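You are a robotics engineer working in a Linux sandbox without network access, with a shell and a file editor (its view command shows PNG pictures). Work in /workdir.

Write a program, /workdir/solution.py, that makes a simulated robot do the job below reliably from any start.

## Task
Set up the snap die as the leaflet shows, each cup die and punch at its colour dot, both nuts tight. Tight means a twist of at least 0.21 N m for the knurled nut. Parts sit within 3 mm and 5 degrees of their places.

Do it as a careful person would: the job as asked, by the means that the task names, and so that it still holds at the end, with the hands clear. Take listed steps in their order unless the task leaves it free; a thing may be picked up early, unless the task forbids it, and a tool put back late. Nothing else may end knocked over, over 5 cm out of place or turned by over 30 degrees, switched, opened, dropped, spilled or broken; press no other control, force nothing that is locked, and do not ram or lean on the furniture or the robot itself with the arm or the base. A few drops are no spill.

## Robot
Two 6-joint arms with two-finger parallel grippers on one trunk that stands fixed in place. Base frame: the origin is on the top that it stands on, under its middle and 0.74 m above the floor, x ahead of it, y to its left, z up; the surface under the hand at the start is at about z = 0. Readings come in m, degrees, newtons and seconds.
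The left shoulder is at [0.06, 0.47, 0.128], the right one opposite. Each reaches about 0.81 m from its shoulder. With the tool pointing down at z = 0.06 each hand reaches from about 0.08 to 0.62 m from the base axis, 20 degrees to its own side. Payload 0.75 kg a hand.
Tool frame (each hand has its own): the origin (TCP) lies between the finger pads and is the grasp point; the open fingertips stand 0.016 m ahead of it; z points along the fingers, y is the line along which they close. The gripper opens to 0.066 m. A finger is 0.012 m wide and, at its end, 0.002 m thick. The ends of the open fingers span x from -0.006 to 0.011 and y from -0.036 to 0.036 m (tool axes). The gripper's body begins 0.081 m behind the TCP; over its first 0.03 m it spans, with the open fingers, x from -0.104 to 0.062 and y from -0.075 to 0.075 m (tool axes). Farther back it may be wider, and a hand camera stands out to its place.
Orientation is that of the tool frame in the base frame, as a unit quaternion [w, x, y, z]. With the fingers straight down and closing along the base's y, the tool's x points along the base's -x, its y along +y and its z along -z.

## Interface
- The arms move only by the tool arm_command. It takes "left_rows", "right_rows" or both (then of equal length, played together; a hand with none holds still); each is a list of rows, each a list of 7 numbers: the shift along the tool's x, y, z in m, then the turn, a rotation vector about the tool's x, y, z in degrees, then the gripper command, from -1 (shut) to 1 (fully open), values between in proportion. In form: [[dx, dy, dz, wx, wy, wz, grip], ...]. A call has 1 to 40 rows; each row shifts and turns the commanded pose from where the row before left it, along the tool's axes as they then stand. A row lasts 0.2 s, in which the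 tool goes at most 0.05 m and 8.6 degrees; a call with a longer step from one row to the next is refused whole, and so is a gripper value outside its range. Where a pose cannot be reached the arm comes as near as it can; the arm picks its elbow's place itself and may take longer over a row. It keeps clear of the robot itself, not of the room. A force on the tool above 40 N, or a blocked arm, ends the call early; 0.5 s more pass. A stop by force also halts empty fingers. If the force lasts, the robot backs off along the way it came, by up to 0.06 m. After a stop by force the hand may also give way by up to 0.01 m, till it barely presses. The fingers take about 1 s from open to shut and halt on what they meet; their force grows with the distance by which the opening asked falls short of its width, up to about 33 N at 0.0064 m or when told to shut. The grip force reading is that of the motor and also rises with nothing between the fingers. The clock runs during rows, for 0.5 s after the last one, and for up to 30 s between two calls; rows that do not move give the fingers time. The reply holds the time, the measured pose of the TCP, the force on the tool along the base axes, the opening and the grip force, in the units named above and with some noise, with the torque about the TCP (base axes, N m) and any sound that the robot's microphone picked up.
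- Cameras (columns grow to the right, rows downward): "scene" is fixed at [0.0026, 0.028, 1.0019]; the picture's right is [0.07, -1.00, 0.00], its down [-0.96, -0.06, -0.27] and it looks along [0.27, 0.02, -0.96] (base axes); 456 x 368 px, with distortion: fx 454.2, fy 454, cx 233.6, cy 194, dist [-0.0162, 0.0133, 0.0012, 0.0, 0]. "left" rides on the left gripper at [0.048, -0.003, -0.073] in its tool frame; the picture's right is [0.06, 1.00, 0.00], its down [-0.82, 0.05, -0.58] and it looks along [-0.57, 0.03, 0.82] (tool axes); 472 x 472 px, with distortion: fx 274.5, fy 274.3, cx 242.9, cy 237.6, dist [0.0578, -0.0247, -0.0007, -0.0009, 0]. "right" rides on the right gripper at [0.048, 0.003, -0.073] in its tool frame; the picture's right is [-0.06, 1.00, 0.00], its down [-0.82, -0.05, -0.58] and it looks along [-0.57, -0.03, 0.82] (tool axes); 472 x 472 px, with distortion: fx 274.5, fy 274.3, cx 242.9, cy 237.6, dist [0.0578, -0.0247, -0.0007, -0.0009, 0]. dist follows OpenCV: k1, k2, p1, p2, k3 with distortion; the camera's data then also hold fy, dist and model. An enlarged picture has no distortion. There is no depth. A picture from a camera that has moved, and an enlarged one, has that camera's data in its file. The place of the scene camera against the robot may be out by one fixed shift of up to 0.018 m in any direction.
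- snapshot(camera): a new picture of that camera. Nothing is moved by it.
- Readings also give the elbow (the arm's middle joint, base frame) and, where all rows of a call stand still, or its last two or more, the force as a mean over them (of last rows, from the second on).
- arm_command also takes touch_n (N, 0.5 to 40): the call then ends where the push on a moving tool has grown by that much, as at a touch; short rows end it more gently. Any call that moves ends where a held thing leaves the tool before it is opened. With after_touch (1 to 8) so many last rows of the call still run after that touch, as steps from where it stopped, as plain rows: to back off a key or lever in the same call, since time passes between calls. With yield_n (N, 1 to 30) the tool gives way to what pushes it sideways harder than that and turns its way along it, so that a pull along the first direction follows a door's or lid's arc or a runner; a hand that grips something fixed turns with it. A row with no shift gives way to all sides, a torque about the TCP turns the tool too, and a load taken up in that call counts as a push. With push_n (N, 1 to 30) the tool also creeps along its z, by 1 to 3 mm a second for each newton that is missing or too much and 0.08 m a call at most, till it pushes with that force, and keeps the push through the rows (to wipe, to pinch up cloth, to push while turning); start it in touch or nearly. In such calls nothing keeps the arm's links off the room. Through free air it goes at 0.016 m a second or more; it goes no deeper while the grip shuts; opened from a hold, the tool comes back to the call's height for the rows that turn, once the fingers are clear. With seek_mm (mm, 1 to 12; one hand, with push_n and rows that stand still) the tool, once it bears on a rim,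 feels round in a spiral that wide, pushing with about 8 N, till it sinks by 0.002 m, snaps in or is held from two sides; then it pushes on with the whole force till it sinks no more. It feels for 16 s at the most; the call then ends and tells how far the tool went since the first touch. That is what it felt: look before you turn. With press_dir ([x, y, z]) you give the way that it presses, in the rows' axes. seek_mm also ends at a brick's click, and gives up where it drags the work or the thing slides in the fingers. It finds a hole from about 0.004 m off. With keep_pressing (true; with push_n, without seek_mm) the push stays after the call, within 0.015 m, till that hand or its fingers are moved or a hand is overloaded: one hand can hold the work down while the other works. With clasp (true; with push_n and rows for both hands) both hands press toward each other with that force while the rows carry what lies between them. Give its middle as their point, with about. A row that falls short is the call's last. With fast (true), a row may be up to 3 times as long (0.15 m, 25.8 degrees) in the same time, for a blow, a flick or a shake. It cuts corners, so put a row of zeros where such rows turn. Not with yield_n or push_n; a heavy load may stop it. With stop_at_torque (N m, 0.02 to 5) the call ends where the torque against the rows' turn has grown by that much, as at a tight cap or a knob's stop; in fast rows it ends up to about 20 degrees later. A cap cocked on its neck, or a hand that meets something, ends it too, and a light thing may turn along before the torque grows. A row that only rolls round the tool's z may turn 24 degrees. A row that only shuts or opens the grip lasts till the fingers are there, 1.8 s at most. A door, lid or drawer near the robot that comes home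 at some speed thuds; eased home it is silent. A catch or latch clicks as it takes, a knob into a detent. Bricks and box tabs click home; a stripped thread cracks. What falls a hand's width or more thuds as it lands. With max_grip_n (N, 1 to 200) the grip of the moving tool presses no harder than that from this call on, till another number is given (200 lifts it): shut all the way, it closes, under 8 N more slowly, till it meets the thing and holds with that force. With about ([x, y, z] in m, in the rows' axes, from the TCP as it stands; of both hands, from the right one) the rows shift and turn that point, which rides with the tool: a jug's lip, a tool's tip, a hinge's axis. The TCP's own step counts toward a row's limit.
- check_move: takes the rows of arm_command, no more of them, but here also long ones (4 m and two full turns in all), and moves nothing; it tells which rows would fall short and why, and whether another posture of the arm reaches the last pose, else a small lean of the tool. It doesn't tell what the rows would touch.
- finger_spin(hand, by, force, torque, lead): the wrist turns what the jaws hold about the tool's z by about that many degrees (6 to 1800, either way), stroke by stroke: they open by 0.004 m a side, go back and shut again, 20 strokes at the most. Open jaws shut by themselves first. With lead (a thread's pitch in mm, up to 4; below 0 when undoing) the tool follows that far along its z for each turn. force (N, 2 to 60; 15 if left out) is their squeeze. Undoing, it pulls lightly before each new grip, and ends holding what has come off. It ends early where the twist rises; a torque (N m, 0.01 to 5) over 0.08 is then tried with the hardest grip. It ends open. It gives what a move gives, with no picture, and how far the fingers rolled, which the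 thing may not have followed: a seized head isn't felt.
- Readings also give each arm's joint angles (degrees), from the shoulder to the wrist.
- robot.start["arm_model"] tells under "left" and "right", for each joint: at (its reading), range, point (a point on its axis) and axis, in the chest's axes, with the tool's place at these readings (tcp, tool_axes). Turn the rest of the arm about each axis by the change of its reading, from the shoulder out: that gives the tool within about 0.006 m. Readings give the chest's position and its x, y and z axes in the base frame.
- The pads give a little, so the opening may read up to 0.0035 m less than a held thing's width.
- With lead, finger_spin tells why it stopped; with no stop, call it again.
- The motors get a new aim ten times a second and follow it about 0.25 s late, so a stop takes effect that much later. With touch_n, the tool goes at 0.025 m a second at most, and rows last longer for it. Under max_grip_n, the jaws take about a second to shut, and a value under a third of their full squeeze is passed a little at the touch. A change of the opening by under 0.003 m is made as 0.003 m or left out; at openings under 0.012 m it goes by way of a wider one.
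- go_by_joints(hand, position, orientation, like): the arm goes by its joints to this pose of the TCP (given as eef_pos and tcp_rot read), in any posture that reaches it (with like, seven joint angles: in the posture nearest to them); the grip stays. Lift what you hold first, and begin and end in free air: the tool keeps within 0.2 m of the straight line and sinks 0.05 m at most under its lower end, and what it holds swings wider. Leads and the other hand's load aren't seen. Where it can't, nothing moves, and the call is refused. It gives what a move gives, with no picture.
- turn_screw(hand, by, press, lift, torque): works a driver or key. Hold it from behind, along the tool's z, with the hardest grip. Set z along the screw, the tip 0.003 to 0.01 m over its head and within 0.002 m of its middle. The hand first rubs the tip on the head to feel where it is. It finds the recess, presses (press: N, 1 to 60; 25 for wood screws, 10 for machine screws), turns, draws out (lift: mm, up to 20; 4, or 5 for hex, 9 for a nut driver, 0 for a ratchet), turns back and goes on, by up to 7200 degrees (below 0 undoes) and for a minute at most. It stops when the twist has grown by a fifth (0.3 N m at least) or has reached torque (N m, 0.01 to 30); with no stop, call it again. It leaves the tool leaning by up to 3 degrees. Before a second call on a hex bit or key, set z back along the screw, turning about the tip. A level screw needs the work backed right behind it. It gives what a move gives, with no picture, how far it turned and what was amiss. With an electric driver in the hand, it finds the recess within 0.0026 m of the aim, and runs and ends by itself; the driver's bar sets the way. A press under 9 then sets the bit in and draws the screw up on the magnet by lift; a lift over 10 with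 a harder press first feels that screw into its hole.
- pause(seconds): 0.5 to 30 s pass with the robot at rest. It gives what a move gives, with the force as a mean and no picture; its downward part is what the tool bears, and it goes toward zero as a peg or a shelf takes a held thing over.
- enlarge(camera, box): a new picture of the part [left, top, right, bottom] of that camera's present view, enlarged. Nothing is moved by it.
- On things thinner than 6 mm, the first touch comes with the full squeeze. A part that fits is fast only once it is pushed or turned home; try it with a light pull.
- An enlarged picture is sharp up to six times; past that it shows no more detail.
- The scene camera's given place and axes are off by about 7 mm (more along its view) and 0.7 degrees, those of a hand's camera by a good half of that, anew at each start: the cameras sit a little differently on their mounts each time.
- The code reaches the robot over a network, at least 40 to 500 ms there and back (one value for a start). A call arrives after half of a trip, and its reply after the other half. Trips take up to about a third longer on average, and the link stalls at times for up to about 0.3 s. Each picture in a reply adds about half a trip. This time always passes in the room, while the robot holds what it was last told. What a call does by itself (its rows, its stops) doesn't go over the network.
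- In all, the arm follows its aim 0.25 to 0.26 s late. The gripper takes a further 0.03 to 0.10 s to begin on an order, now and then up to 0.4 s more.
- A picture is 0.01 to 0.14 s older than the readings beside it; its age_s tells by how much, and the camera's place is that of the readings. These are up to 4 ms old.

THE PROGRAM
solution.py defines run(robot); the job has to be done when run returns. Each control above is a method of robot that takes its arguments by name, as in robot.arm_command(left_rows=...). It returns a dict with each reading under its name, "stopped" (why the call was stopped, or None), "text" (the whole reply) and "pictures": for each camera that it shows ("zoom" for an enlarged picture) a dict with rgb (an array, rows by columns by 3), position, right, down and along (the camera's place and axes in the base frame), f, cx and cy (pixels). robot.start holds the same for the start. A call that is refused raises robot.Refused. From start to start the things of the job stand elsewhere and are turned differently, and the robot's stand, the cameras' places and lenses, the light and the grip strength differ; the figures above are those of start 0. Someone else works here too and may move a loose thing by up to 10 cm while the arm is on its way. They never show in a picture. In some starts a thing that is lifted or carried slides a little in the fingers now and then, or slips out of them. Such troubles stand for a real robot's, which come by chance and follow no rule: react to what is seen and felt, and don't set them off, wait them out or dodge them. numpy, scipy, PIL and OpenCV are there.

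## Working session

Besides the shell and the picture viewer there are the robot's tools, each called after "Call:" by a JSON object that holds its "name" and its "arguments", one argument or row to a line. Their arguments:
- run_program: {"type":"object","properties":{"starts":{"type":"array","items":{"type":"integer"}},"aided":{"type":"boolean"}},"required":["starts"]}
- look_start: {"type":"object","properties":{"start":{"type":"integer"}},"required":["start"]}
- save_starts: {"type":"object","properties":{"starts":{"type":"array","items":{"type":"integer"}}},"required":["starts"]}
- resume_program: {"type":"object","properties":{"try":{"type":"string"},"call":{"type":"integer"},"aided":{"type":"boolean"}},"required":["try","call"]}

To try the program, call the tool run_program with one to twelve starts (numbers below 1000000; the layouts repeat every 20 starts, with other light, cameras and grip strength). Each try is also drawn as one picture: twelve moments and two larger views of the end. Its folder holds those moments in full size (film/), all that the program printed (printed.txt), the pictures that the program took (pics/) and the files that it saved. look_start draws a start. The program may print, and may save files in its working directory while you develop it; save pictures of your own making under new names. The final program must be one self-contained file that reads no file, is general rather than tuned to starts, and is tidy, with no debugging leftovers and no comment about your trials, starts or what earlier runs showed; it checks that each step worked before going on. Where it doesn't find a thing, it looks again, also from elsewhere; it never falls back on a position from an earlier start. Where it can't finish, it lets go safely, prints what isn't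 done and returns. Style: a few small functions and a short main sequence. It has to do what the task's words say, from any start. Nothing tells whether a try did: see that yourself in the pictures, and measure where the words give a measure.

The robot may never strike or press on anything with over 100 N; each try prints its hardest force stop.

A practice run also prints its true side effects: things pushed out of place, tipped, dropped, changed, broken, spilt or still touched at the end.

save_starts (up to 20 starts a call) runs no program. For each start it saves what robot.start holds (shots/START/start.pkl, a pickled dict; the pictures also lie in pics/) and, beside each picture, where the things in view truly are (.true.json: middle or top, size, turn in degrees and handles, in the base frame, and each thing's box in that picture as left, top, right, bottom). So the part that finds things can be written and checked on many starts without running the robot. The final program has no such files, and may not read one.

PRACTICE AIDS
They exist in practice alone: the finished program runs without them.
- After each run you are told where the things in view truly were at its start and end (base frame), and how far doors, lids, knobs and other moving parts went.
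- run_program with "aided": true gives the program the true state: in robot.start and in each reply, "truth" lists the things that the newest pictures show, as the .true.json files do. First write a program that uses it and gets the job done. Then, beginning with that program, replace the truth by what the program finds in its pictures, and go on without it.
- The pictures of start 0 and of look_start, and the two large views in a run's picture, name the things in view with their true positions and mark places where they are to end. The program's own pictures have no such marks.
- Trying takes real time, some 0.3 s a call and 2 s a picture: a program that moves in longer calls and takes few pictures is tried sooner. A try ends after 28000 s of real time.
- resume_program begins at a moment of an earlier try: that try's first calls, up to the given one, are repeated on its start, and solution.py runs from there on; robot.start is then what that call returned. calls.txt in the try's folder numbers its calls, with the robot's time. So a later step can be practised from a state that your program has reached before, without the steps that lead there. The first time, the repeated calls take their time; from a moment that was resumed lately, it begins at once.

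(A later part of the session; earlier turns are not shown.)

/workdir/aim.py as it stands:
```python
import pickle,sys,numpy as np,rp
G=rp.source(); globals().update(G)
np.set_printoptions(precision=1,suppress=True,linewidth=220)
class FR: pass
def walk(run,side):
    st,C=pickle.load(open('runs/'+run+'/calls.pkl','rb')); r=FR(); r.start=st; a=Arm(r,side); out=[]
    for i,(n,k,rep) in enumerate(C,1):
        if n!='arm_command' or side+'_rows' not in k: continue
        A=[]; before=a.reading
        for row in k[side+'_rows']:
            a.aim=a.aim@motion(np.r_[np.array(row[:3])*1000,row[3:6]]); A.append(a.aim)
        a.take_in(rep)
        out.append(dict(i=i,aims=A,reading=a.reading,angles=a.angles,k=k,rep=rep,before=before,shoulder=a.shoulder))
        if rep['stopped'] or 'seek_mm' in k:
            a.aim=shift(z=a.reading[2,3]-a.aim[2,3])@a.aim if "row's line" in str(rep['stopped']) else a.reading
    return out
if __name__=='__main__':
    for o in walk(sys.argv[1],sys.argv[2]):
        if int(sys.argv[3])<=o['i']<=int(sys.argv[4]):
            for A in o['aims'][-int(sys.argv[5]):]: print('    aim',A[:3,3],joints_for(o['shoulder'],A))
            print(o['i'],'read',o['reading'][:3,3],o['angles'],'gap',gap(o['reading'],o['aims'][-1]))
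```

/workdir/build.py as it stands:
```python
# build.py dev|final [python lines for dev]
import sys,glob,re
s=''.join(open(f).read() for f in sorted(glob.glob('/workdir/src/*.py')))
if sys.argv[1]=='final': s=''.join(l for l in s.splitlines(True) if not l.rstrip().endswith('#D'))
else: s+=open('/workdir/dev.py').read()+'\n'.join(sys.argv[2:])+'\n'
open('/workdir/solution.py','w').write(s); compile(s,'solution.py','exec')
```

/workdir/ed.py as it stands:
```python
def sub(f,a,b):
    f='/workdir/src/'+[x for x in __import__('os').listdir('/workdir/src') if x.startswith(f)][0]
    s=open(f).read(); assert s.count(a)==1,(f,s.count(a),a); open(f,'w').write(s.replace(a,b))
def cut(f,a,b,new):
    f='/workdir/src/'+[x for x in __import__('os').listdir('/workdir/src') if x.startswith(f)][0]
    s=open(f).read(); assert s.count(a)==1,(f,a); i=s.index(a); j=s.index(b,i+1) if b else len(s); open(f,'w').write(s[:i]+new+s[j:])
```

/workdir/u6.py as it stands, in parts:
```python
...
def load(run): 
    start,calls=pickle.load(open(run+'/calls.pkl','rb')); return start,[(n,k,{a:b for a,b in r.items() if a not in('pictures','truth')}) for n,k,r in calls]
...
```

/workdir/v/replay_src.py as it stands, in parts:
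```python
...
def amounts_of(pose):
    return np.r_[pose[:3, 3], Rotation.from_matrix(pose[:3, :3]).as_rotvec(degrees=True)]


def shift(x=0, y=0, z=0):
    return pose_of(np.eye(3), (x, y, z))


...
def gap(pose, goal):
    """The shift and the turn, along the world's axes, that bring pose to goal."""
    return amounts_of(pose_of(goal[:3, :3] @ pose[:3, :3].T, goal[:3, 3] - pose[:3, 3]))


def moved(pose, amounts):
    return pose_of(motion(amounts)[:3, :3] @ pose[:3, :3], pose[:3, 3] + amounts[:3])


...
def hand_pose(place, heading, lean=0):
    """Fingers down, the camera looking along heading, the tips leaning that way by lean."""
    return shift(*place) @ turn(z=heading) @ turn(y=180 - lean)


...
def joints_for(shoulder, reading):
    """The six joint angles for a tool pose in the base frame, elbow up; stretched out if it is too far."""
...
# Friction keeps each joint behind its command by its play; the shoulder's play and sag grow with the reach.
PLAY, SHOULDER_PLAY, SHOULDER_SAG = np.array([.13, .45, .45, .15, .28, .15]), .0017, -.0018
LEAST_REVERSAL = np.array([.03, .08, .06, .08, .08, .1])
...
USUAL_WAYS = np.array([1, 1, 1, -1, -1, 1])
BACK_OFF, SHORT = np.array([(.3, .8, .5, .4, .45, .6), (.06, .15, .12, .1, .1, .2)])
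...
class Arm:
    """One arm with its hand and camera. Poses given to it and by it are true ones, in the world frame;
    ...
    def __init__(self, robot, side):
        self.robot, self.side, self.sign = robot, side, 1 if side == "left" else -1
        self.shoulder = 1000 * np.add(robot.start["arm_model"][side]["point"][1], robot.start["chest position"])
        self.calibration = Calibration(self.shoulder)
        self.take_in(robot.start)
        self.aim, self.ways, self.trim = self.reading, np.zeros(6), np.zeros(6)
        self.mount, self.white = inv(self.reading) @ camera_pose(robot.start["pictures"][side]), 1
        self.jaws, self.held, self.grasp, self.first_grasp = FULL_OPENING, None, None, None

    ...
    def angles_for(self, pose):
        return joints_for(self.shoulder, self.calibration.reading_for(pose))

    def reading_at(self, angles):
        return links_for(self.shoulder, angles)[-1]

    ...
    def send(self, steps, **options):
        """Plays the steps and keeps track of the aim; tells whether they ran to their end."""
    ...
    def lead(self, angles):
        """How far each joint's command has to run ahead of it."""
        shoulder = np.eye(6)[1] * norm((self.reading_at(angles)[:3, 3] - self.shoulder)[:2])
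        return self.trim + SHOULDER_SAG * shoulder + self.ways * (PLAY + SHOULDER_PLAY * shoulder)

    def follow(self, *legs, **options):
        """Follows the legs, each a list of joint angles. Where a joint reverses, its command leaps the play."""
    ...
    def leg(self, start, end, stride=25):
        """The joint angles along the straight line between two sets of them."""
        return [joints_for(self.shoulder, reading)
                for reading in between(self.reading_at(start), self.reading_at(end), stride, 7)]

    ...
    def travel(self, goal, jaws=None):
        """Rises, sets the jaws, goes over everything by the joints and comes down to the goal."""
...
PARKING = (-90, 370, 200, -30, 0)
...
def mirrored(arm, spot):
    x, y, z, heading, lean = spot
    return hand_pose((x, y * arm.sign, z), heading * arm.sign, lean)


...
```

```bash
cd /workdir; cat > t18.py <<'E'
from aim import *
np.set_printoptions(precision=2,formatter={'float':lambda x:'%5.2f'%x})
for run,side in(('014_start3','left'),('014_start3','right'),('014_start8','left')):
    W=walk(run,side); grp=[]
    for p,o in zip(W,W[1:]):
        J=[joints_for(o['shoulder'],A) for A in [p['aims'][-1]]+o['aims']]
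        kind='app' if len(J)>3 and abs((J[-1]-J[-2])[1]-.16)<.02 and abs((J[-1]-J[-2])[0]-.06)<.01 else 'nud' if len(J)==2 else 'low' if 'touch_n' in o['k'] else 'oth'
        if o['i']<44: continue
        g=gap(o['reading']@shift(z=25),o['aims'][-1]@shift(z=25)); a=np.radians(o['angles'][0]); rad=g[0]*np.cos(a)+g[1]*np.sin(a); tan=-g[0]*np.sin(a)+g[1]*np.cos(a)
        grp.append((o['i'],kind,len(J)-1,rad,tan,g[2],bool(o['rep']['stopped'])))
    print(run,side)
    for k in('app','nud','low'): print(k,' '.join('%d:%s(%.1f,%.1f)%s'%(i,'L' if n>7 else '',r,t,'!'*s) for i,kk,n,r,t,z,s in grp if kk==k))
E
python t18.py
```

```text
014_start3 left
app 44:L(-1.8,-0.1) 46:L(-2.0,-0.1) 48:(-2.4,-0.2) 54:L(0.3,0.5) 56:(-0.7,0.1) 59:(-0.7,0.3) 62:(-0.6,0.4) 66:(-1.0,-0.4) 72:(0.8,1.5) 75:L(-0.6,1.5) 77:(-2.7,0.1) 79:(-2.6,0.1) 83:L(-0.0,0.9) 85:(-0.2,1.1) 88:(0.5,1.0) 91:(-1.6,1.9) 95:(0.1,1.8) 98:(-1.5,1.2) 99:(-1.3,1.9) 104:(-1.1,1.1) 107:(0.1,1.5) 114:L(-0.1,2.0) 116:L(-1.5,1.9) 118:(-1.7,1.9) 120:(-1.6,1.4) 125:L(0.2,0.8) 129:(-1.1,1.7) 131:(0.3,1.5) 139:(-0.4,1.2) 142:L(-0.8,-0.6) 144:L(0.9,-0.7)
nud 49:(-2.1,-0.4) 51:(-3.2,0.7) 52:(-2.9,0.4) 57:(-0.1,0.4) 58:(1.0,0.7) 60:(-0.2,-0.3) 61:(0.7,-0.7) 64:(-2.0,-0.4) 65:(-1.1,-1.4) 67:(-0.6,-0.5) 70:(0.6,-0.6) 81:(-2.1,0.4) 86:(-0.7,1.0) 87:(-0.7,0.6) 89:(1.3,1.0) 90:(2.0,1.7) 93:(-1.9,1.4) 94:(-0.5,0.6) 96:(0.8,1.9) 97:(1.6,1.1) 101:(-1.5,1.5) 102:(-1.8,1.1) 103:(-1.3,1.2) 105:(-0.5,1.4) 106:(0.4,1.1) 109:(-0.8,1.1) 110:(-1.0,0.7) 112:(-1.1,1.2) 121:(-1.0,1.2) 123:(-1.4,0.9) 127:(0.6,1.4) 128:(0.4,1.2) 130:(-0.3,1.2) 132:(1.5,1.4) 133:(1.0,1.8) 137:(-1.5,3.4)
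low 50:(-1.9,0.6) 69:(-0.4,-0.2) 80:(-1.7,0.2) 111:(-0.8,1.2) 122:(-1.4,1.9) 135:(-2.1,1.6)!
014_start3 right
app 145:L(-2.2,0.9) 147:(-1.0,1.2) 152:(-2.3,2.5) 157:L(-0.8,1.0) 159:(0.2,2.6) 163:(0.9,2.2) 169:(-0.4,1.3) 173:(-0.2,1.0) 177:(-1.1,1.4) 180:(-0.7,0.9) 187:(-0.0,0.4) 190:L(1.6,-0.6)
nud 148:(-0.1,1.8) 149:(0.9,2.3) 150:(0.3,1.4) 151:(-0.5,0.5) 153:(-3.0,2.7) 155:(-3.0,-0.2) 160:(0.8,1.4) 161:(1.3,0.9) 162:(2.1,0.9) 164:(-0.7,2.2) 165:(-0.7,1.0) 167:(-0.3,-0.1) 168:(0.1,0.4) 170:(-0.9,1.8) 171:(-1.0,1.3) 174:(0.4,0.5) 175:(0.4,0.5) 178:(-2.6,1.1) 179:(-1.9,1.1) 181:(0.1,1.0) 182:(1.2,0.9) 183:(1.1,0.6) 185:(0.2,1.7)
low 154:(-3.0,0.3) 184:(-0.1,1.6)
014_start8 left
app 44:L(-3.2,0.2) 47:L(-3.7,0.0) 49:(-3.3,0.4) 53:L(-1.4,-0.4) 57:(-0.5,-1.1) 61:(-1.6,-1.7) 65:(0.2,-0.7) 67:(-1.1,-1.1) 73:(-0.7,-0.8) 76:L(-2.7,-2.9) 78:(-1.0,-3.1) 80:(-3.7,-2.9) 85:L(-1.3,-1.6) 87:(-2.3,-2.9) 89:(-1.3,-2.0) 96:L(-0.9,-1.5) 99:L(-0.3,-1.1) 105:L(-0.0,-1.6) 107:L(0.2,-2.3) 109:L(0.2,-2.4) 111:L(-2.1,-2.2) 113:(-1.9,-1.9) 115:(-2.9,-1.4) 121:L(-1.7,-2.0) 123:(-1.4,-2.4) 128:L(-1.9,-1.9) 130:L(-1.8,-1.1) 132:L(-0.3,-1.2) 134:(-2.2,-1.2) 142:L(168.7,-16.9)! 143:L(-1.3,0.6) 145:L(-0.2,0.6) 147:L(-0.7,1.2) 149:L(-0.9,2.7) 151:(-1.5,3.4) 153:(-2.1,3.1) 158:L(-2.2,1.7) 160:(-1.8,1.8) 166:(-1.8,2.0) 169:L(1.2,0.5)
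nud 51:(-3.7,0.4) 55:(-0.7,-0.6) 56:(0.4,-0.7) 58:(-1.5,-0.7) 59:(-2.2,-1.5) 60:(-0.2,-2.1) 63:(-1.0,-1.4) 64:(-0.2,-1.3) 66:(0.4,-0.0) 68:(-1.2,-1.6) 71:(-0.6,-1.0) 81:(-4.3,-2.3) 83:(-3.7,-3.3) 88:(-1.4,-2.7) 90:(-1.8,-1.7) 91:(-1.7,-1.6) 94:(-1.7,-1.7) 116:(-2.6,-2.3) 117:(-2.6,-2.3) 119:(-3.1,-3.2) 125:(-1.0,-2.5) 135:(-3.7,-1.1) 136:(-2.5,-1.1) 137:(-2.7,-1.0) 139:(-3.4,-2.6) 140:(-3.3,-2.2) 154:(-2.0,2.6) 156:(-1.8,1.6) 161:(-1.9,1.4) 164:(-1.6,1.2)
low 50:(-3.8,0.1) 70:(-0.9,-1.0) 82:(-3.9,-3.4) 93:(-1.8,-1.9) 118:(-3.6,-3.7) 124:(-1.8,-2.4) 138:(-3.6,-2.2) 155:(-2.2,1.5) 163:(-1.0,1.7)
```

```bash
cd /workdir; ls data/src012 runs/013_start1 | head -30; sed -n '/def reach/,/def lowest/p;/def settle/,/def [a-z]*(/p' data/src012/e_arm.py | head -70; grep -h "lineup\|lower\|seek\|==" runs/012_start1/log.txt | sed -n 1,60p | cut -c1-150
```

```text
data/src012:
a_shapes.py
b_view.py
c_model.py
d_find.py
e_arm.py
f_plan.py
g_bench.py
h_job.py

runs/013_start1:
calls.txt
film
film.png
pics
printed.txt
solution.py
x.pkl
    def settle(self, goal):
        """Backs off and comes to the goal always from the same side, so that the joints' friction repeats."""
        reading = self.reading_for(goal)
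        angles = self.joints(shift(z=16) @ reading)
        away = shift(z=8) @ reading if angles is None else links_for(
            self.calibration.shoulder, angles + (.7, -1.3, 0, 1.5, 0, 1.5))[-1]
        return self.send(self.steps_along([away], [reading], stride=14))

    def reach(self, goal, within=.6, tries=3):
    def reach(self, goal, within=.6, tries=3):
        for _ in range(tries):
            self.settle(goal)
            if norm(gap(self.pose(), goal)[:3] * (1, 1, .5)) < within:
                break

    def lowest(self, pose):
38/77 == green cup die [-93.4 345.3 25.8]
52/136 lineup [-1.7 0.9 2.0 -0.2 0.1 -0.1] E(0.6 -1.9 -2.5) t0:0
54/139 lineup [1.4 -0.6 2.1 -0.1 -0.1 0.0] E(0.6 -1.4 -2.6) t0:0
56/142 lineup [-0.0 -3.7 -0.9 1.7 0.4 -0.1] E(-0.1 0.1 0.4) t2:0
58/145 lineup [-1.0 1.6 -12.2 1.0 0.5 0.1] E(-0.1 -0.4 0.7) t1:1
59/147 lower 15 None [-7.3 -36.5 31.5] [1.0 -1.0 1.5]
60/154 seek [-7.9 -34.7 20.1] the left tool went since the first touch: [-0.0005, 0.0028, -0.0112] / stopped in row 2 (left hand): it sank and bears a
65/159 == red cup die [-103.2 197.3 23.7]
80/187 lineup [-3.2 1.3 0.6 0.7 0.7 -0.0] E(1.1 -1.2 -2.1) t1:1
82/190 lineup [0.4 0.3 -0.9 -0.4 0.0 -0.2] E(0.5 -1.4 -2.6) t0:1
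83/192 lower 15 None [-7.9 32.6 21.4] [1.3 -0.4 1.7]
88/198 == yellow cup die [-104.3 160.3 26.4]
102/225 lineup [-1.6 1.6 -8.0 1.9 0.5 0.2] E(0.5 -1.2 -2.5) t2:2
104/227 lineup [-0.9 0.3 -0.2 -0.7 0.1 -0.2] E(0.9 -1.5 -3.3) t1:2
106/230 lineup [-0.2 -1.4 7.6 -1.4 -0.5 0.1] E(0.3 -1.9 -3.1) t2:1
108/233 lineup [0.6 1.1 0.3 0.7 0.6 0.1] E(1.3 -1.9 -3.8) t1:1
109/235 lower 15 None [-8.2 -2.4 26.2] [1.9 -0.9 4.1]
114/241 == edge guide [-153.2 -114.9 1.1]
114/241 == edge guide [-153.2 -114.9 1.1]
114/241 == edge guide [-153.2 -114.9 1.1]
114/241 == edge guide [-153.2 -114.9 1.1]
114/241 == spring [116.3 347.9 34.4]
130/277 lineup [-2.0 2.1 -1.2 2.9 1.6 0.1] E(-0.6 0.1 -0.4) t3:1
132/280 lineup [-1.3 2.2 -2.3 0.5 -0.6 0.1] E(-0.5 -1.0 -0.2) t1:3
134/282 lineup [0.6 -2.5 5.2 -3.0 -0.9 -0.1] E(-0.3 -0.7 -0.7) t3:4
136/285 lineup [-1.5 -0.9 1.8 -0.2 0.2 0.2] E(-0.6 -0.2 -0.3) t0:1
137/290 lower 79 None [-7.8 84.0 37.8] [-0.8 3.5 2.3]
142/295 == spring [75.5 98.6 30.7]
159/330 lineup [-0.3 -0.2 -12.8 -0.8 0.6 -0.1] E(0.1 0.9 0.3) t1:2
161/333 lineup [0.8 0.1 1.0 -0.4 0.8 0.3] E(-0.1 -0.2 0.5) t1:1
163/335 lineup [-0.8 -1.4 1.1 0.4 0.1 -0.3] E(-0.3 -0.5 0.4) t0:2
165/338 lineup [0.1 0.5 -1.0 -0.1 0.1 0.1] E(0.8 0.5 -0.5) t0:2
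166/343 lower 79 None [-7.9 -85.2 31.5] [-0.8 -0.6 2.6]
171/348 == punch plate [142.3 -22.7 24.8]
187/379 lineup [3.2 -0.4 -15.0 -1.8 -0.8 -0.4] E(-0.1 0.2 1.0) t2:2
189/382 lineup [0.1 0.9 -8.9 -0.5 0.7 0.2] E(-0.2 0.1 0.9) t1:2
191/384 lineup [-0.3 0.5 0.3 -0.1 0.0 -0.1] E(-0.7 0.5 0.7) t0:1
192/388 lower 34 stopped in row 8 (right hand): the force on the tool changed by as much as was asked; the commanded pose now lies on the row's line, 
197/393 == yellow punch [49.8 -138.2 53.3]
212/419 lineup [0.3 1.7 0.7 3.8 0.4 0.1] E(-0.5 -0.0 -1.8) t4:1
214/422 lineup [2.5 -3.9 5.6 -3.4 -1.2 0.1] E(0.1 0.4 -1.7) t4:4
216/424 lineup [-2.3 0.2 -7.1 -0.5 0.5 0.1] E(0.1 0.6 -1.9) t1:0
218/427 lineup [0.4 -1.6 -0.6 -0.2 0.0 0.1] E(-0.4 0.5 -1.4) t0:0
219/430 lower 43 None [-8.3 0.3 53.6] [-0.8 0.9 8.9]
224/435 == green punch [106.0 -245.7 50.3]
237/459 lineup [-0.4 -1.8 -1.2 0.1 -0.6 0.0] E(0.6 0.8 -1.8) t1:1
239/462 lineup [0.4 0.6 4.8 1.0 -0.8 0.3] E(0.9 0.9 -1.8) t1:0
241/465 lineup [1.0 0.8 3.5 0.4 -0.2 -0.1] E(1.1 0.3 -1.5) t0:1
243/468 lineup [-1.3 -2.1 -0.7 -1.1 0.8 -0.1] E(0.9 0.6 -1.3) t1:2
244/471 lower 43 None [-5.9 -32.9 61.0] [-2.0 0.4 1.3]
249/476 == red punch [40.1 -310.3 52.7]
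262/500 lineup [2.3 -1.4 -1.0 -0.0 1.0 -0.1] E(0.3 1.4 -1.1) t1:0
264/503 lineup [2.1 0.2 -0.3 0.4 -0.3 -0.2] E(0.0 1.0 -1.7) t1:1
266/506 lineup [0.4 0.3 5.9 -0.2 -0.1 0.1] E(-0.4 1.6 -1.9) t0:1
268/509 lineup [-2.0 -0.2 -3.8 -0.2 0.3 0.2] E(-0.1 1.0 -1.2) t0:0
269/512 lower 43 None [-6.7 34.5 58.1] [-0.6 -0.3 1.4]
274/517 == nut [-90.2 -139.6 18.1]
288/543 == nut [-90.6 -143.6 102.2]
306/575 lower 7.38 stopped in row 3 (right hand): the force on the tool changed by as much as was asked; the commanded pose now lies on the row's line
308/577 == nut [-100.0 0.9 17.6]
```

```bash
cd /workdir; python - <<'E'
from ed import *
sub('e','''        self.aim, self.ways, self.trim = self.reading, np.zeros(6), np.zeros(6)
''','''        self.ways, self.trim = np.zeros(6), np.zeros(6)
        self.aim = self.reading_at(self.angles + self.lead(self.angles))
''')
E
cat > x2.py <<'E'
def run(robot):
    rng=np.random.default_rng(1); out=[]
    arms=[Arm(robot,s) for s in('left','right')]
    for arm in arms: arm.travel(mirrored(arm,PARKING))
    arm=arms[int(robot.start['left_eef_pos'][0]*1e4)%2]
    G0=hand_pose((-8,-20*arm.sign,135),-70*arm.sign,12); arm.travel(G0); arm.trim*=0
    B=np.array([.3,0,0,.4,0,.6])*USUAL_WAYS
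    S=[('cur',0,0,0),('h6r1',6,1,1),('h6r1b2',6,1,2),('h12r1b2',12,1,2),('h12r2b2',12,2,2),('h12r3b3',12,3,3),('h20r4b4',20,4,4)]
    for rep in range(7):
      for name,h,n,b in S:
        goal=moved(G0,np.r_[rng.normal(size=3)*.8,rng.normal(size=3)*.2]); want=arm.angles_for(goal)
        if h==0:
            away,near=want-USUAL_WAYS*BACK_OFF,want
            arm.follow(arm.leg(arm.angles,away),[(away+3*near)/4,near])
        else:
            away=arm.angles_for(shift(z=h)@goal)-b*B
            arm.follow([away],list(np.linspace(away,want,n+1)[1:]))
        r1=arm.reading; a1=arm.angles; aim=joints_for(arm.shoulder,arm.aim)
        relax=-USUAL_WAYS*np.array([.1,0,.25,.2,.2,.2])*(rep%2); d=np.eye(6)[1]*.9
        P=[arm.aim]+[arm.reading_at(aim+relax+d*k) for k in(.3,.65,1)]
        arm.send([amounts_of(inv(a)@b) for a,b in zip(P,P[1:])],touch_n=12)
        pred=arm.reading_at(a1+np.eye(6)[1]*(arm.angles[1]-a1[1]))
        out.append((name,rep,want,a1,gap(arm.reading_at(want)@shift(z=35),r1@shift(z=35)),gap(pred@shift(z=35),arm.reading@shift(z=35)),arm.angles-a1))
        pickle.dump(out,open('x.pkl','wb'))
E
python build.py dev "$(cat x2.py)"
```

```text
(no output)
```

Call:
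{"name": "run_program", "arguments": {
  "starts": [3,8,1,7],
  "aided": true
}}

```text
start 3: the program ran to its end; ended at 167 s after 101 calls; force stops 0; side effects: none; picture: runs/015_start3/film.png
truly, at the start (base frame, m): cup die middle [0.206, 0.211, 0.022], turned 34.0 degrees; snap punch middle [0.389, -0.411, 0.034], turned -62.0 degrees; cup die middle [0.258, 0.099, 0.022], turned -124.0 degrees; snap punch middle [0.381, -0.207, 0.034], turned -113.0 degrees; cup die middle [0.227, 0.263, 0.022], turned -138.0 degrees; snap punch middle [0.422, -0.283, 0.034], turned 95.0 degrees; die spring middle [0.452, 0.327, 0.032], turned -19.0 degrees; die spring middle [0.315, 0.24, 0.032], turned 9.0 degrees; edge guide middle [0.197, 0.015, 0.016], turned 176.0 degrees; punch plate middle [0.456, 0.045, 0.023], turned 78.0 degrees; die bolster middle [0.315, -0.045, 0.057], turned -90.0 degrees; snap die kit board middle [0.345, -0.045, 0.025], turned -90.0 degrees; snap die leaflet middle [0.617, -0.071, 0.133], turned -91.0 degrees
truly, at the end (base frame, m): cup die middle [0.206, 0.211, 0.022], turned 34.0 degrees; snap punch middle [0.389, -0.411, 0.034], turned -62.0 degrees; cup die middle [0.258, 0.099, 0.022], turned -124.0 degrees; snap punch middle [0.381, -0.207, 0.034], turned -113.0 degrees; cup die middle [0.227, 0.263, 0.022], turned -138.0 degrees; snap punch middle [0.422, -0.283, 0.034], turned 95.0 degrees; die spring middle [0.452, 0.327, 0.032], turned -19.0 degrees; die spring middle [0.315, 0.24, 0.032], turned 9.0 degrees; edge guide middle [0.197, 0.015, 0.016], turned 176.0 degrees; punch plate middle [0.456, 0.045, 0.023], turned 78.0 degrees; knurled nut middle [0.217, -0.22, 0.016], turned 26.0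 degrees; knurled nut middle [0.232, -0.335, 0.016], turned 50.0 degrees; die bolster middle [0.315, -0.045, 0.057], turned -90.0 degrees; snap die kit board middle [0.345, -0.045, 0.025], turned -90.0 degrees; orange t-shirt middle [0.351, -0.568, 0.038], its own corners (two of the hem, then the upper outer ends) [[0.359, -0.648, 0.006], [0.347, -0.577, 0.005], [0.449, -0.519, 0.005], [0.275, -0.623, 0.005]], the middle of its top edge [0.375, -0.481, 0.012], 20% lying open; pressing basket middle [0.36, -0.572, 0.05], turned 0.0 degrees

start 8: the program ran to its end; ended at 147 s after 101 calls; force stops 0; side effects: none; picture: runs/015_start8/film.png
truly, at the start (base frame, m): cup die middle [0.178, 0.252, 0.013], turned 93.0 degrees; cup die middle [0.146, 0.168, 0.013], turned 52.0 degrees; snap punch middle [0.384, -0.116, 0.034], turned -166.0 degrees; cup die middle [0.282, 0.366, 0.022], turned 156.0 degrees; snap punch middle [0.347, -0.291, 0.034], turned 128.0 degrees; die spring middle [0.342, 0.332, 0.032], turned -77.0 degrees; die spring middle [0.34, 0.276, 0.032], turned 155.0 degrees; edge guide middle [0.169, -0.008, 0.007], turned -88.0 degrees; punch plate middle [0.464, -0.051, 0.024], turned 88.0 degrees; knurled nut middle [0.212, -0.17, 0.016], turned -23.0 degrees; knurled nut middle [0.292, -0.28, 0.016], turned -76.0 degrees; die bolster middle [0.315, 0.005, 0.057], turned -90.0 degrees; snap die kit board middle [0.345, 0.005, 0.025], turned -90.0 degrees; snap die leaflet middle [0.623, 0.034, 0.133], turned -90.0 degrees
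truly, at the end (base frame, m): cup die middle [0.178, 0.252, 0.013], turned 93.0 degrees; snap punch middle [0.419, -0.327, 0.034], turned -112.0 degrees; cup die middle [0.146, 0.168, 0.013], turned 52.0 degrees; cup die middle [0.282, 0.366, 0.022], turned 156.0 degrees; die spring middle [0.342, 0.332, 0.032], turned -77.0 degrees; die spring middle [0.34, 0.276, 0.032], turned 155.0 degrees; edge guide middle [0.169, -0.008, 0.007], turned -88.0 degrees; punch plate middle [0.464, -0.051, 0.024], turned 88.0 degrees; knurled nut middle [0.212, -0.17, 0.016], turned -23.0 degrees; knurled nut middle [0.292, -0.28, 0.016], turned -76.0 degrees; die bolster middle [0.315, 0.005, 0.057], turned -90.0 degrees; snap die kit board middle [0.345, 0.005, 0.025], turned -90.0 degrees; snap die leaflet middle [0.623, 0.034, 0.133], turned -90.0 degrees

start 1: the program ran to its end; ended at 167 s after 101 calls; force stops 0; side effects: none; picture: runs/015_start1/film.png
truly, at the start (base frame, m): cup die middle [0.211, 0.154, 0.022], turned -31.0 degrees; snap punch middle [0.356, -0.355, 0.034], turned 39.0 degrees; cup die middle [0.212, 0.114, 0.022], turned -47.0 degrees; snap punch middle [0.364, -0.183, 0.034], turned 161.0 degrees; cup die middle [0.222, 0.3, 0.022], turned 97.0 degrees; snap punch middle [0.421, -0.292, 0.034], turned -113.0 degrees; die spring middle [0.432, 0.303, 0.032], turned 38.0 degrees; die spring middle [0.39, 0.054, 0.032], turned -117.0 degrees; edge guide middle [0.164, -0.164, 0.007], turned 97.0 degrees; punch plate middle [0.457, -0.068, 0.025], turned -102.0 degrees; knurled nut middle [0.225, -0.184, 0.016], turned -170.0 degrees; knurled nut middle [0.287, -0.339, 0.016], turned 45.0 degrees; die bolster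 middle [0.315, -0.045, 0.057], turned -90.0 degrees; snap die kit board middle [0.345, -0.045, 0.025], turned -90.0 degrees; snap die leaflet middle [0.612, -0.045, 0.133], turned -90.0 degrees
truly, at the end (base frame, m): cup die middle [0.211, 0.154, 0.022], turned -31.0 degrees; snap punch middle [0.356, -0.355, 0.034], turned 39.0 degrees; cup die middle [0.212, 0.114, 0.022], turned -47.0 degrees; snap punch middle [0.364, -0.183, 0.034], turned 161.0 degrees; snap punch middle [0.421, -0.292, 0.034], turned -113.0 degrees; die spring middle [0.432, 0.303, 0.032], turned 38.0 degrees; die spring middle [0.39, 0.054, 0.032], turned -117.0 degrees; edge guide middle [0.164, -0.164, 0.007], turned 97.0 degrees; punch plate middle [0.457, -0.068, 0.025], turned -102.0 degrees; knurled nut middle [0.225, -0.184, 0.016], turned -170.0 degrees; knurled nut middle [0.287, -0.339, 0.016], turned 45.0 degrees; die bolster middle [0.315, -0.045, 0.057], turned -90.0 degrees; snap die kit board middle [0.345, -0.045, 0.025], turned -90.0 degrees; orange t-shirt middle [0.351, -0.568, 0.038], its own corners (two of the hem, then the upper outer ends) [[0.359, -0.648, 0.006], [0.347, -0.577, 0.005], [0.449, -0.519, 0.005], [0.275, -0.623, 0.005]], the middle of its top edge [0.375, -0.481, 0.012], 20% lying open; pressing basket middle [0.36, -0.572, 0.05], turned 0.0 degrees; snap die leaflet middle [0.612, -0.045, 0.133], turned -90.0 degrees

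start 7: the program ran to its end; ended at 174 s after 101 calls; force stops 0; side effects: none; picture: runs/015_start7/film.png
truly, at the start (base frame, m): cup die middle [0.172, 0.197, 0.013], turned 1.0 degrees; snap punch middle [0.328, -0.347, 0.034], turned 138.0 degrees; cup die middle [0.206, 0.114, 0.022], turned -25.0 degrees; snap punch middle [0.413, -0.187, 0.034], turned -135.0 degrees; cup die middle [0.235, 0.308, 0.022], turned -146.0 degrees; die spring middle [0.42, 0.2, 0.032], turned -26.0 degrees; die spring middle [0.321, 0.197, 0.032], turned -37.0 degrees; edge guide middle [0.188, -0.07, 0.016], turned 14.0 degrees; punch plate middle [0.435, -0.045, 0.025], turned -90.0 degrees; knurled nut middle [0.243, -0.226, 0.016], turned -173.0 degrees; knurled nut middle [0.255, -0.287, 0.016], turned -112.0 degrees; die bolster middle [0.315, -0.045, 0.057], turned -90.0 degrees; snap die kit board middle [0.345, -0.045, 0.025], turned -90.0 degrees; snap die leaflet middle [0.618, -0.061, 0.133], turned -91.0 degrees
truly, at the end (base frame, m): cup die middle [0.172, 0.197, 0.013], turned 1.0 degrees; snap punch middle [0.328, -0.347, 0.034], turned 138.0 degrees; cup die middle [0.206, 0.114, 0.022], turned -25.0 degrees; snap punch middle [0.413, -0.187, 0.034], turned -135.0 degrees; cup die middle [0.235, 0.308, 0.022], turned -146.0 degrees; snap punch middle [0.461, -0.287, 0.034], turned 4.0 degrees; die spring middle [0.42, 0.2, 0.032], turned -26.0 degrees; die spring middle [0.321, 0.197, 0.032], turned -37.0 degrees; edge guide middle [0.188, -0.07, 0.016], turned 14.0 degrees; punch plate middle [0.435, -0.045, 0.025], turned -90.0 degrees; knurled nut middle [0.243, -0.226, 0.016], turned -173.0 degrees; knurled nut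 middle [0.255, -0.287, 0.016], turned -112.0 degrees; die bolster middle [0.315, -0.045, 0.057], turned -90.0 degrees; snap die kit board middle [0.345, -0.045, 0.025], turned -90.0 degrees; snap die leaflet middle [0.618, -0.061, 0.133], turned -91.0 degrees
```

```bash
cd /workdir; cat > t19.py <<'E'
import pickle,numpy as np,sys
np.set_printoptions(formatter={'float':lambda x:'%5.2f'%x},linewidth=200)
for s in sys.argv[2:]:
    O=pickle.load(open(f'runs/{sys.argv[1]}_start{s}/x.pkl','rb')); a=np.radians(O[0][2][0]); M=np.array([[np.cos(a),np.sin(a),0],[-np.sin(a),np.cos(a),0],[0,0,1]]); print(s,O[0][2])
    for n in dict.fromkeys(o[0] for o in O):
        E=np.array([M@o[4][:3] for o in O if o[0]==n]); J=np.array([o[3]-o[2] for o in O if o[0]==n]); D=np.array([M@o[5][:3] for o in O if o[0]==n])
        print('%8s'%n,'mean',E.mean(0),'sd',E.std(0,ddof=1),'joint mean',J.mean(0),'| descent',D.mean(0)[:2],D.std(0)[:2])
    for r in(0,1):
        D=np.array([M@o[5][:3] for o in O if o[1]%2==r]); print('  relax',r,D.mean(0),D.std(0),np.array([o[6] for o in O if o[1]%2==r]).mean(0),np.array([o[6] for o in O if o[1]%2==r]).std(0))
E
python t19.py 015 3 8 1 7
```

```text
3 [-62.53 31.35 62.90 -1.88 73.71  7.69]
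     cur mean [ 0.27  0.18 -8.28] sd [ 0.93  0.64  1.30] joint mean [-0.03  0.86  0.02  0.13 -0.21 -0.43] | descent [-0.05  0.17] [ 0.20  0.42]
    h6r1 mean [ 0.83  0.14 -9.14] sd [ 1.09  0.18  1.16] joint mean [-0.06  1.19 -0.42  0.18  0.08 -0.46] | descent [-0.40 -0.05] [ 0.85  0.21]
  h6r1b2 mean [ 1.15  0.38 -7.93] sd [ 0.82  0.67  1.03] joint mean [ 0.02  1.09 -0.46  0.05  0.07 -0.33] | descent [-0.41  0.12] [ 0.50  0.11]
 h12r1b2 mean [ 0.65  0.16 -8.04] sd [ 0.91  0.95  1.40] joint mean [-0.02  1.09 -0.44  0.09  0.18 -0.38] | descent [-0.04  0.09] [ 0.48  0.10]
 h12r2b2 mean [ 1.17 -0.01 -7.08] sd [ 1.20  0.98  0.94] joint mean [-0.02  1.00 -0.44  0.05  0.05 -0.31] | descent [-0.17  0.26] [ 0.32  0.45]
 h12r3b3 mean [ 0.91 -0.19 -7.55] sd [ 0.91  0.43  0.77] joint mean [-0.11  0.92 -0.21  0.22 -0.12 -0.52] | descent [-0.08  0.59] [ 0.50  0.31]
 h20r4b4 mean [ 0.71  0.03 -7.89] sd [ 0.85  0.50  1.31] joint mean [-0.07  0.97 -0.24  0.19 -0.04 -0.42] | descent [-0.21  0.21] [ 0.61  0.25]
  relax 0 [-0.32  0.12 -1.73] [ 0.62  0.28  1.53] [ 0.08  0.84  0.33 -0.17 -0.29  0.16] [ 0.09  0.22  0.28  0.20  0.24  0.18]
  relax 1 [-0.03  0.30 -0.77] [ 0.38  0.40  1.20] [ 0.05  0.80  0.15 -0.04 -0.16  0.06] [ 0.05  0.18  0.23  0.09  0.23  0.16]
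8 [62.66 31.94 61.82  1.64 74.65 -7.69]
     cur mean [-1.39 -0.03 -5.63] sd [ 0.53  0.54  1.03] joint mean [ 0.01  0.20  0.66 -0.02 -0.41  0.00] | descent [-0.18  0.13] [ 0.70  0.52]
    h6r1 mean [-1.64 -0.38 -7.06] sd [ 0.79  0.86  2.26] joint mean [-0.05  0.41  0.54  0.02 -0.25 -0.04] | descent [-0.05  0.37] [ 0.37  0.58]
  h6r1b2 mean [-1.54 -0.34 -7.01] sd [ 1.27  0.91  1.69] joint mean [ 0.00  0.36  0.63 -0.09 -0.36  0.01] | descent [-0.03  0.53] [ 0.77  0.30]
 h12r1b2 mean [-1.06 -0.51 -6.01] sd [ 0.56  0.84  1.40] joint mean [-0.04  0.47  0.25 -0.02 -0.07 -0.03] | descent [ 0.04  0.65] [ 0.41  0.48]
 h12r2b2 mean [-1.10 -0.18 -5.66] sd [ 0.94  0.58  0.89] joint mean [-0.04  0.27  0.56  0.07 -0.38  0.05] | descent [-0.11  0.26] [ 0.46  0.48]
 h12r3b3 mean [-1.06 -0.11 -5.02] sd [ 0.72  0.70  0.96] joint mean [-0.01  0.28  0.41  0.00 -0.23  0.08] | descent [-0.27  0.29] [ 0.77  0.45]
 h20r4b4 mean [-1.22 -0.09 -5.09] sd [ 0.62  0.50  0.70] joint mean [-0.02  0.26  0.46  0.04 -0.24 -0.01] | descent [-0.16  0.22] [ 0.43  0.28]
  relax 0 [-0.22  0.27 -1.62] [ 0.57  0.51  1.39] [ 0.09  0.76  0.31 -0.14 -0.30  0.15] [ 0.05  0.22  0.26  0.15  0.24  0.16]
  relax 1 [ 0.04  0.45 -1.05] [ 0.58  0.43  1.07] [ 0.05  0.75  0.21 -0.01 -0.25  0.04] [ 0.05  0.18  0.20  0.09  0.24  0.09]
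1 [-62.54 31.34 62.92 -1.88 73.70  7.68]
     cur mean [-0.24 -0.29 -6.98] sd [ 0.44  0.56  0.69] joint mean [ 0.01  0.57  0.29 -0.09 -0.34 -0.11] | descent [-0.36  0.50] [ 0.53  0.19]
    h6r1 mean [-0.16  0.30 -10.09] sd [ 0.81  0.34  2.83] joint mean [-0.00  1.03  0.03  0.08 -0.14 -0.24] | descent [-0.61 -0.05] [ 0.75  0.38]
  h6r1b2 mean [-0.15  0.10 -9.45] sd [ 0.92  0.47  2.41] joint mean [ 0.00  1.01 -0.05  0.02 -0.06 -0.15] | descent [-0.45  0.30] [ 0.47  0.30]
 h12r1b2 mean [-0.07  0.02 -9.90] sd [ 1.20  0.51  2.04] joint mean [-0.06  1.04 -0.02  0.15 -0.11 -0.30] | descent [-0.04  0.21] [ 0.49  0.39]
 h12r2b2 mean [-0.21 -0.47 -7.84] sd [ 1.24  0.88  2.97] joint mean [-0.05  0.79  0.03  0.01 -0.10 -0.17] | descent [-0.13  0.46] [ 0.45  0.35]
 h12r3b3 mean [ 0.13  0.32 -6.25] sd [ 0.67  0.46  1.01] joint mean [-0.00  0.70 -0.08  0.09 -0.04 -0.24] | descent [-0.38  0.24] [ 0.26  0.24]
 h20r4b4 mean [ 0.43  0.34 -7.20] sd [ 0.90  0.71  1.37] joint mean [-0.03  0.82 -0.12  0.17 -0.09 -0.12] | descent [-0.33  0.08] [ 0.29  0.45]
  relax 0 [-0.32  0.22 -1.51] [ 0.44  0.41  1.45] [ 0.10  0.79  0.29 -0.19 -0.24  0.15] [ 0.07  0.28  0.28  0.17  0.29  0.13]
  relax 1 [-0.35  0.29 -0.68] [ 0.60  0.35  1.02] [ 0.04  0.68  0.12 -0.03 -0.05  0.04] [ 0.04  0.31  0.20  0.15  0.27  0.11]
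7 [62.69 32.05 61.64  1.63 74.73 -7.66]
     cur mean [-0.49 -0.73 -7.81] sd [ 1.13  0.79  1.74] joint mean [-0.01  0.63  0.32 -0.16 -0.32  0.12] | descent [-0.25  0.27] [ 0.49  0.60]
    h6r1 mean [-0.68 -0.87 -9.35] sd [ 1.36  0.79  1.90] joint mean [-0.06  0.81  0.28 -0.08 -0.26 -0.04] | descent [-0.24 -0.17] [ 0.37  0.32]
  h6r1b2 mean [-0.94 -1.94 -10.84] sd [ 0.90  1.26  2.36] joint mean [-0.26  0.98  0.25  0.16 -0.18 -0.23] | descent [-0.11  0.49] [ 0.74  0.82]
 h12r1b2 mean [-1.27 -1.43 -9.30] sd [ 1.42  1.33  1.84] joint mean [-0.18  0.76  0.35  0.09 -0.17 -0.06] | descent [-0.22  0.35] [ 0.55  0.49]
 h12r2b2 mean [-0.71 -0.77 -7.41] sd [ 0.93  0.79  3.32] joint mean [-0.06  0.70  0.12 -0.04 -0.05  0.09] | descent [ 0.03  0.22] [ 0.64  0.30]
 h12r3b3 mean [-0.72 -0.99 -7.25] sd [ 1.05  0.69  1.28] joint mean [-0.14  0.54  0.38  0.09 -0.31 -0.08] | descent [-0.06  0.25] [ 0.50  0.34]
 h20r4b4 mean [-0.97 -0.84 -7.79] sd [ 0.77  1.09  1.53] joint mean [-0.09  0.58  0.40 -0.00 -0.28  0.14] | descent [ 0.21  0.55] [ 0.62  0.39]
  relax 0 [-0.21  0.27 -1.43] [ 0.67  0.59  1.50] [ 0.11  0.74  0.27 -0.20 -0.25  0.16] [ 0.10  0.24  0.28  0.16  0.26  0.22]
  relax 1 [ 0.07  0.30 -0.89] [ 0.43  0.47  1.11] [ 0.05  0.68  0.18 -0.05 -0.22  0.07] [ 0.07  0.17  0.21  0.11  0.23  0.14]
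```

```bash
cd /workdir; python - <<'E'
from ed import *
sub('e','.0017, -.0018','.0017, -.003')
sub('e','self.aim = self.reading_at(self.angles + self.lead(self.angles))','self.aim = self.reading_at(self.angles + self.lead(self.angles) / 2)')
E
cat > x2.py <<'E'
def run(robot):
    rng=np.random.default_rng(1); out=[]
    arms=[Arm(robot,s) for s in('left','right')]
    for arm in arms: arm.travel(mirrored(arm,PARKING))
    arm=arms[int(robot.start['left_eef_pos'][0]*1e4)%2]
    G0=hand_pose((-8,-20*arm.sign,135),-70*arm.sign,12); arm.travel(G0); arm.trim*=0
    def play(cmds):
        P=[arm.aim]+[arm.reading_at(c) for c in cmds]; arm.send([amounts_of(inv(a)@b) for a,b in zip(P,P[1:])])
    A=np.array([.3,0,.8,.6,.6,.7])*USUAL_WAYS
    for rep in range(7):
      for name in('cur','slow','d1','d2'):
        goal=moved(G0,np.r_[rng.normal(size=3)*.8,rng.normal(size=3)*.2]); want=arm.angles_for(goal); away=want-USUAL_WAYS*BACK_OFF
        if name=='cur': arm.follow(arm.leg(arm.angles,away),[(away+3*want)/4,want])
        elif name=='slow': arm.follow(arm.leg(arm.angles,away),list(np.linspace(away,want,9)[1:]))
        else:
            arm.ways=np.eye(6)[1]; mid=want+arm.lead(want); up=mid-np.eye(6)[1]*3.2
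            seq=np.repeat([-1.5,1.2,-.9,.7,-.5,.35,-.2,0],int(name[1]))
            play([up]+[mid+A*k for k in seq])
        R=[(arm.reading,arm.angles,arm.reply['time_s'])]
        for k in range(3):
            arm.send([np.zeros(6)]*(1 if k==0 else 3)); R.append((arm.reading,arm.angles,arm.reply['time_s']))
        out.append((name,want,[gap(arm.reading_at(want)@shift(z=35),r[0]@shift(z=35)) for r in R],[r[1]-want for r in R],[r[2]-R[0][2] for r in R]))
        pickle.dump(out,open('x.pkl','wb'))
E
python build.py dev "$(cat x2.py)"
cat > t19.py <<'E'
import pickle,numpy as np,sys
np.set_printoptions(formatter={'float':lambda x:'%5.2f'%x},linewidth=200)
for s in sys.argv[2:]:
    O=pickle.load(open(f'runs/{sys.argv[1]}_start{s}/x.pkl','rb')); a=np.radians(O[0][1][0]); M=np.array([[np.cos(a),np.sin(a),0],[-np.sin(a),np.cos(a),0],[0,0,1]]); print(s,O[0][1],np.array(O[0][4]))
    for n in dict.fromkeys(o[0] for o in O):
        E=np.array([[M@g[:3] for g in o[2]] for o in O if o[0]==n]); J=np.array([o[3] for o in O if o[0]==n])
        print('%5s'%n,'sd',*E.std(0,ddof=1)[:,:2],'step rms',*np.sqrt((np.diff(E,axis=1)**2).mean(0)),'J',J.mean(0)[0],J.mean(0)[-1])
E
```

```text
(no output)
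```

Call:
{"name": "run_program", "arguments": {
  "starts": [3,7,8],
  "aided": true
}}

```text
start 3: the program ran to its end; ended at 195 s after 115 calls; force stops 0; side effects: none; picture: runs/016_start3/film.png
truly, at the start (base frame, m): cup die middle [0.206, 0.211, 0.022], turned 34.0 degrees; snap punch middle [0.389, -0.411, 0.034], turned -62.0 degrees; cup die middle [0.258, 0.099, 0.022], turned -124.0 degrees; snap punch middle [0.381, -0.207, 0.034], turned -113.0 degrees; cup die middle [0.227, 0.263, 0.022], turned -138.0 degrees; snap punch middle [0.422, -0.283, 0.034], turned 95.0 degrees; die spring middle [0.452, 0.327, 0.032], turned -19.0 degrees; die spring middle [0.315, 0.24, 0.032], turned 9.0 degrees; edge guide middle [0.197, 0.015, 0.016], turned 176.0 degrees; punch plate middle [0.456, 0.045, 0.023], turned 78.0 degrees; die bolster middle [0.315, -0.045, 0.057], turned -90.0 degrees; snap die kit board middle [0.345, -0.045, 0.025], turned -90.0 degrees; snap die leaflet middle [0.617, -0.071, 0.133], turned -91.0 degrees
truly, at the end (base frame, m): cup die middle [0.206, 0.211, 0.022], turned 34.0 degrees; snap punch middle [0.389, -0.411, 0.034], turned -62.0 degrees; cup die middle [0.258, 0.099, 0.022], turned -124.0 degrees; snap punch middle [0.381, -0.207, 0.034], turned -113.0 degrees; cup die middle [0.227, 0.263, 0.022], turned -138.0 degrees; snap punch middle [0.422, -0.283, 0.034], turned 95.0 degrees; die spring middle [0.452, 0.327, 0.032], turned -19.0 degrees; die spring middle [0.315, 0.24, 0.032], turned 9.0 degrees; edge guide middle [0.197, 0.015, 0.016], turned 176.0 degrees; punch plate middle [0.456, 0.045, 0.023], turned 78.0 degrees; knurled nut middle [0.217, -0.22, 0.016],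 turned 26.0 degrees; knurled nut middle [0.232, -0.335, 0.016], turned 50.0 degrees; die bolster middle [0.315, -0.045, 0.057], turned -90.0 degrees; snap die kit board middle [0.345, -0.045, 0.025], turned -90.0 degrees; orange t-shirt middle [0.351, -0.568, 0.038], its own corners (two of the hem, then the upper outer ends) [[0.359, -0.648, 0.006], [0.347, -0.577, 0.005], [0.449, -0.519, 0.005], [0.275, -0.623, 0.005]], the middle of its top edge [0.375, -0.481, 0.012], 20% lying open; pressing basket middle [0.36, -0.572, 0.05], turned 0.0 degrees

start 7: the program ran to its end; ended at 202 s after 115 calls; force stops 0; side effects: none; picture: runs/016_start7/film.png
truly, at the start (base frame, m): cup die middle [0.172, 0.197, 0.013], turned 1.0 degrees; snap punch middle [0.328, -0.347, 0.034], turned 138.0 degrees; cup die middle [0.206, 0.114, 0.022], turned -25.0 degrees; snap punch middle [0.413, -0.187, 0.034], turned -135.0 degrees; cup die middle [0.235, 0.308, 0.022], turned -146.0 degrees; die spring middle [0.42, 0.2, 0.032], turned -26.0 degrees; die spring middle [0.321, 0.197, 0.032], turned -37.0 degrees; edge guide middle [0.188, -0.07, 0.016], turned 14.0 degrees; punch plate middle [0.435, -0.045, 0.025], turned -90.0 degrees; knurled nut middle [0.243, -0.226, 0.016], turned -173.0 degrees; knurled nut middle [0.255, -0.287, 0.016], turned -112.0 degrees; die bolster middle [0.315, -0.045, 0.057], turned -90.0 degrees; snap die kit board middle [0.345, -0.045, 0.025], turned -90.0 degrees; snap die leaflet middle [0.618, -0.061, 0.133], turned -91.0 degrees
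truly, at the end (base frame, m): cup die middle [0.172, 0.197, 0.013], turned 1.0 degrees; cup die middle [0.206, 0.114, 0.022], turned -25.0 degrees; snap punch middle [0.413, -0.187, 0.034], turned -135.0 degrees; cup die middle [0.235, 0.308, 0.022], turned -146.0 degrees; snap punch middle [0.461, -0.287, 0.034], turned 4.0 degrees; die spring middle [0.42, 0.2, 0.032], turned -26.0 degrees; die spring middle [0.321, 0.197, 0.032], turned -37.0 degrees; edge guide middle [0.188, -0.07, 0.016], turned 14.0 degrees; punch plate middle [0.435, -0.045, 0.025], turned -90.0 degrees; knurled nut middle [0.243, -0.226, 0.016], turned -173.0 degrees; knurled nut middle [0.255, -0.287, 0.016], turned -112.0 degrees; die bolster middle [0.315, -0.045, 0.057], turned -90.0 degrees; snap die kit board middle [0.345, -0.045, 0.025], turned -90.0 degrees; snap die leaflet middle [0.618, -0.061, 0.133], turned -91.0 degrees

start 8: the program ran to its end; ended at 173 s after 115 calls; force stops 0; side effects: none; picture: runs/016_start8/film.png
truly, at the start (base frame, m): cup die middle [0.178, 0.252, 0.013], turned 93.0 degrees; cup die middle [0.146, 0.168, 0.013], turned 52.0 degrees; snap punch middle [0.384, -0.116, 0.034], turned -166.0 degrees; cup die middle [0.282, 0.366, 0.022], turned 156.0 degrees; snap punch middle [0.347, -0.291, 0.034], turned 128.0 degrees; die spring middle [0.342, 0.332, 0.032], turned -77.0 degrees; die spring middle [0.34, 0.276, 0.032], turned 155.0 degrees; edge guide middle [0.169, -0.008, 0.007], turned -88.0 degrees; punch plate middle [0.464, -0.051, 0.024], turned 88.0 degrees; knurled nut middle [0.212, -0.17, 0.016], turned -23.0 degrees; knurled nut middle [0.292, -0.28, 0.016], turned -76.0 degrees; die bolster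 middle [0.315, 0.005, 0.057], turned -90.0 degrees; snap die kit board middle [0.345, 0.005, 0.025], turned -90.0 degrees; snap die leaflet middle [0.623, 0.034, 0.133], turned -90.0 degrees
truly, at the end (base frame, m): cup die middle [0.178, 0.252, 0.013], turned 93.0 degrees; snap punch middle [0.419, -0.327, 0.034], turned -112.0 degrees; cup die middle [0.146, 0.168, 0.013], turned 52.0 degrees; cup die middle [0.282, 0.366, 0.022], turned 156.0 degrees; die spring middle [0.342, 0.332, 0.032], turned -77.0 degrees; die spring middle [0.34, 0.276, 0.032], turned 155.0 degrees; edge guide middle [0.169, -0.008, 0.007], turned -88.0 degrees; punch plate middle [0.464, -0.051, 0.024], turned 88.0 degrees; knurled nut middle [0.212, -0.17, 0.016], turned -23.0 degrees; knurled nut middle [0.292, -0.28, 0.016], turned -76.0 degrees; die bolster middle [0.315, 0.005, 0.057], turned -90.0 degrees; snap die kit board middle [0.345, 0.005, 0.025], turned -90.0 degrees; snap die leaflet middle [0.623, 0.034, 0.133], turned -90.0 degrees
```

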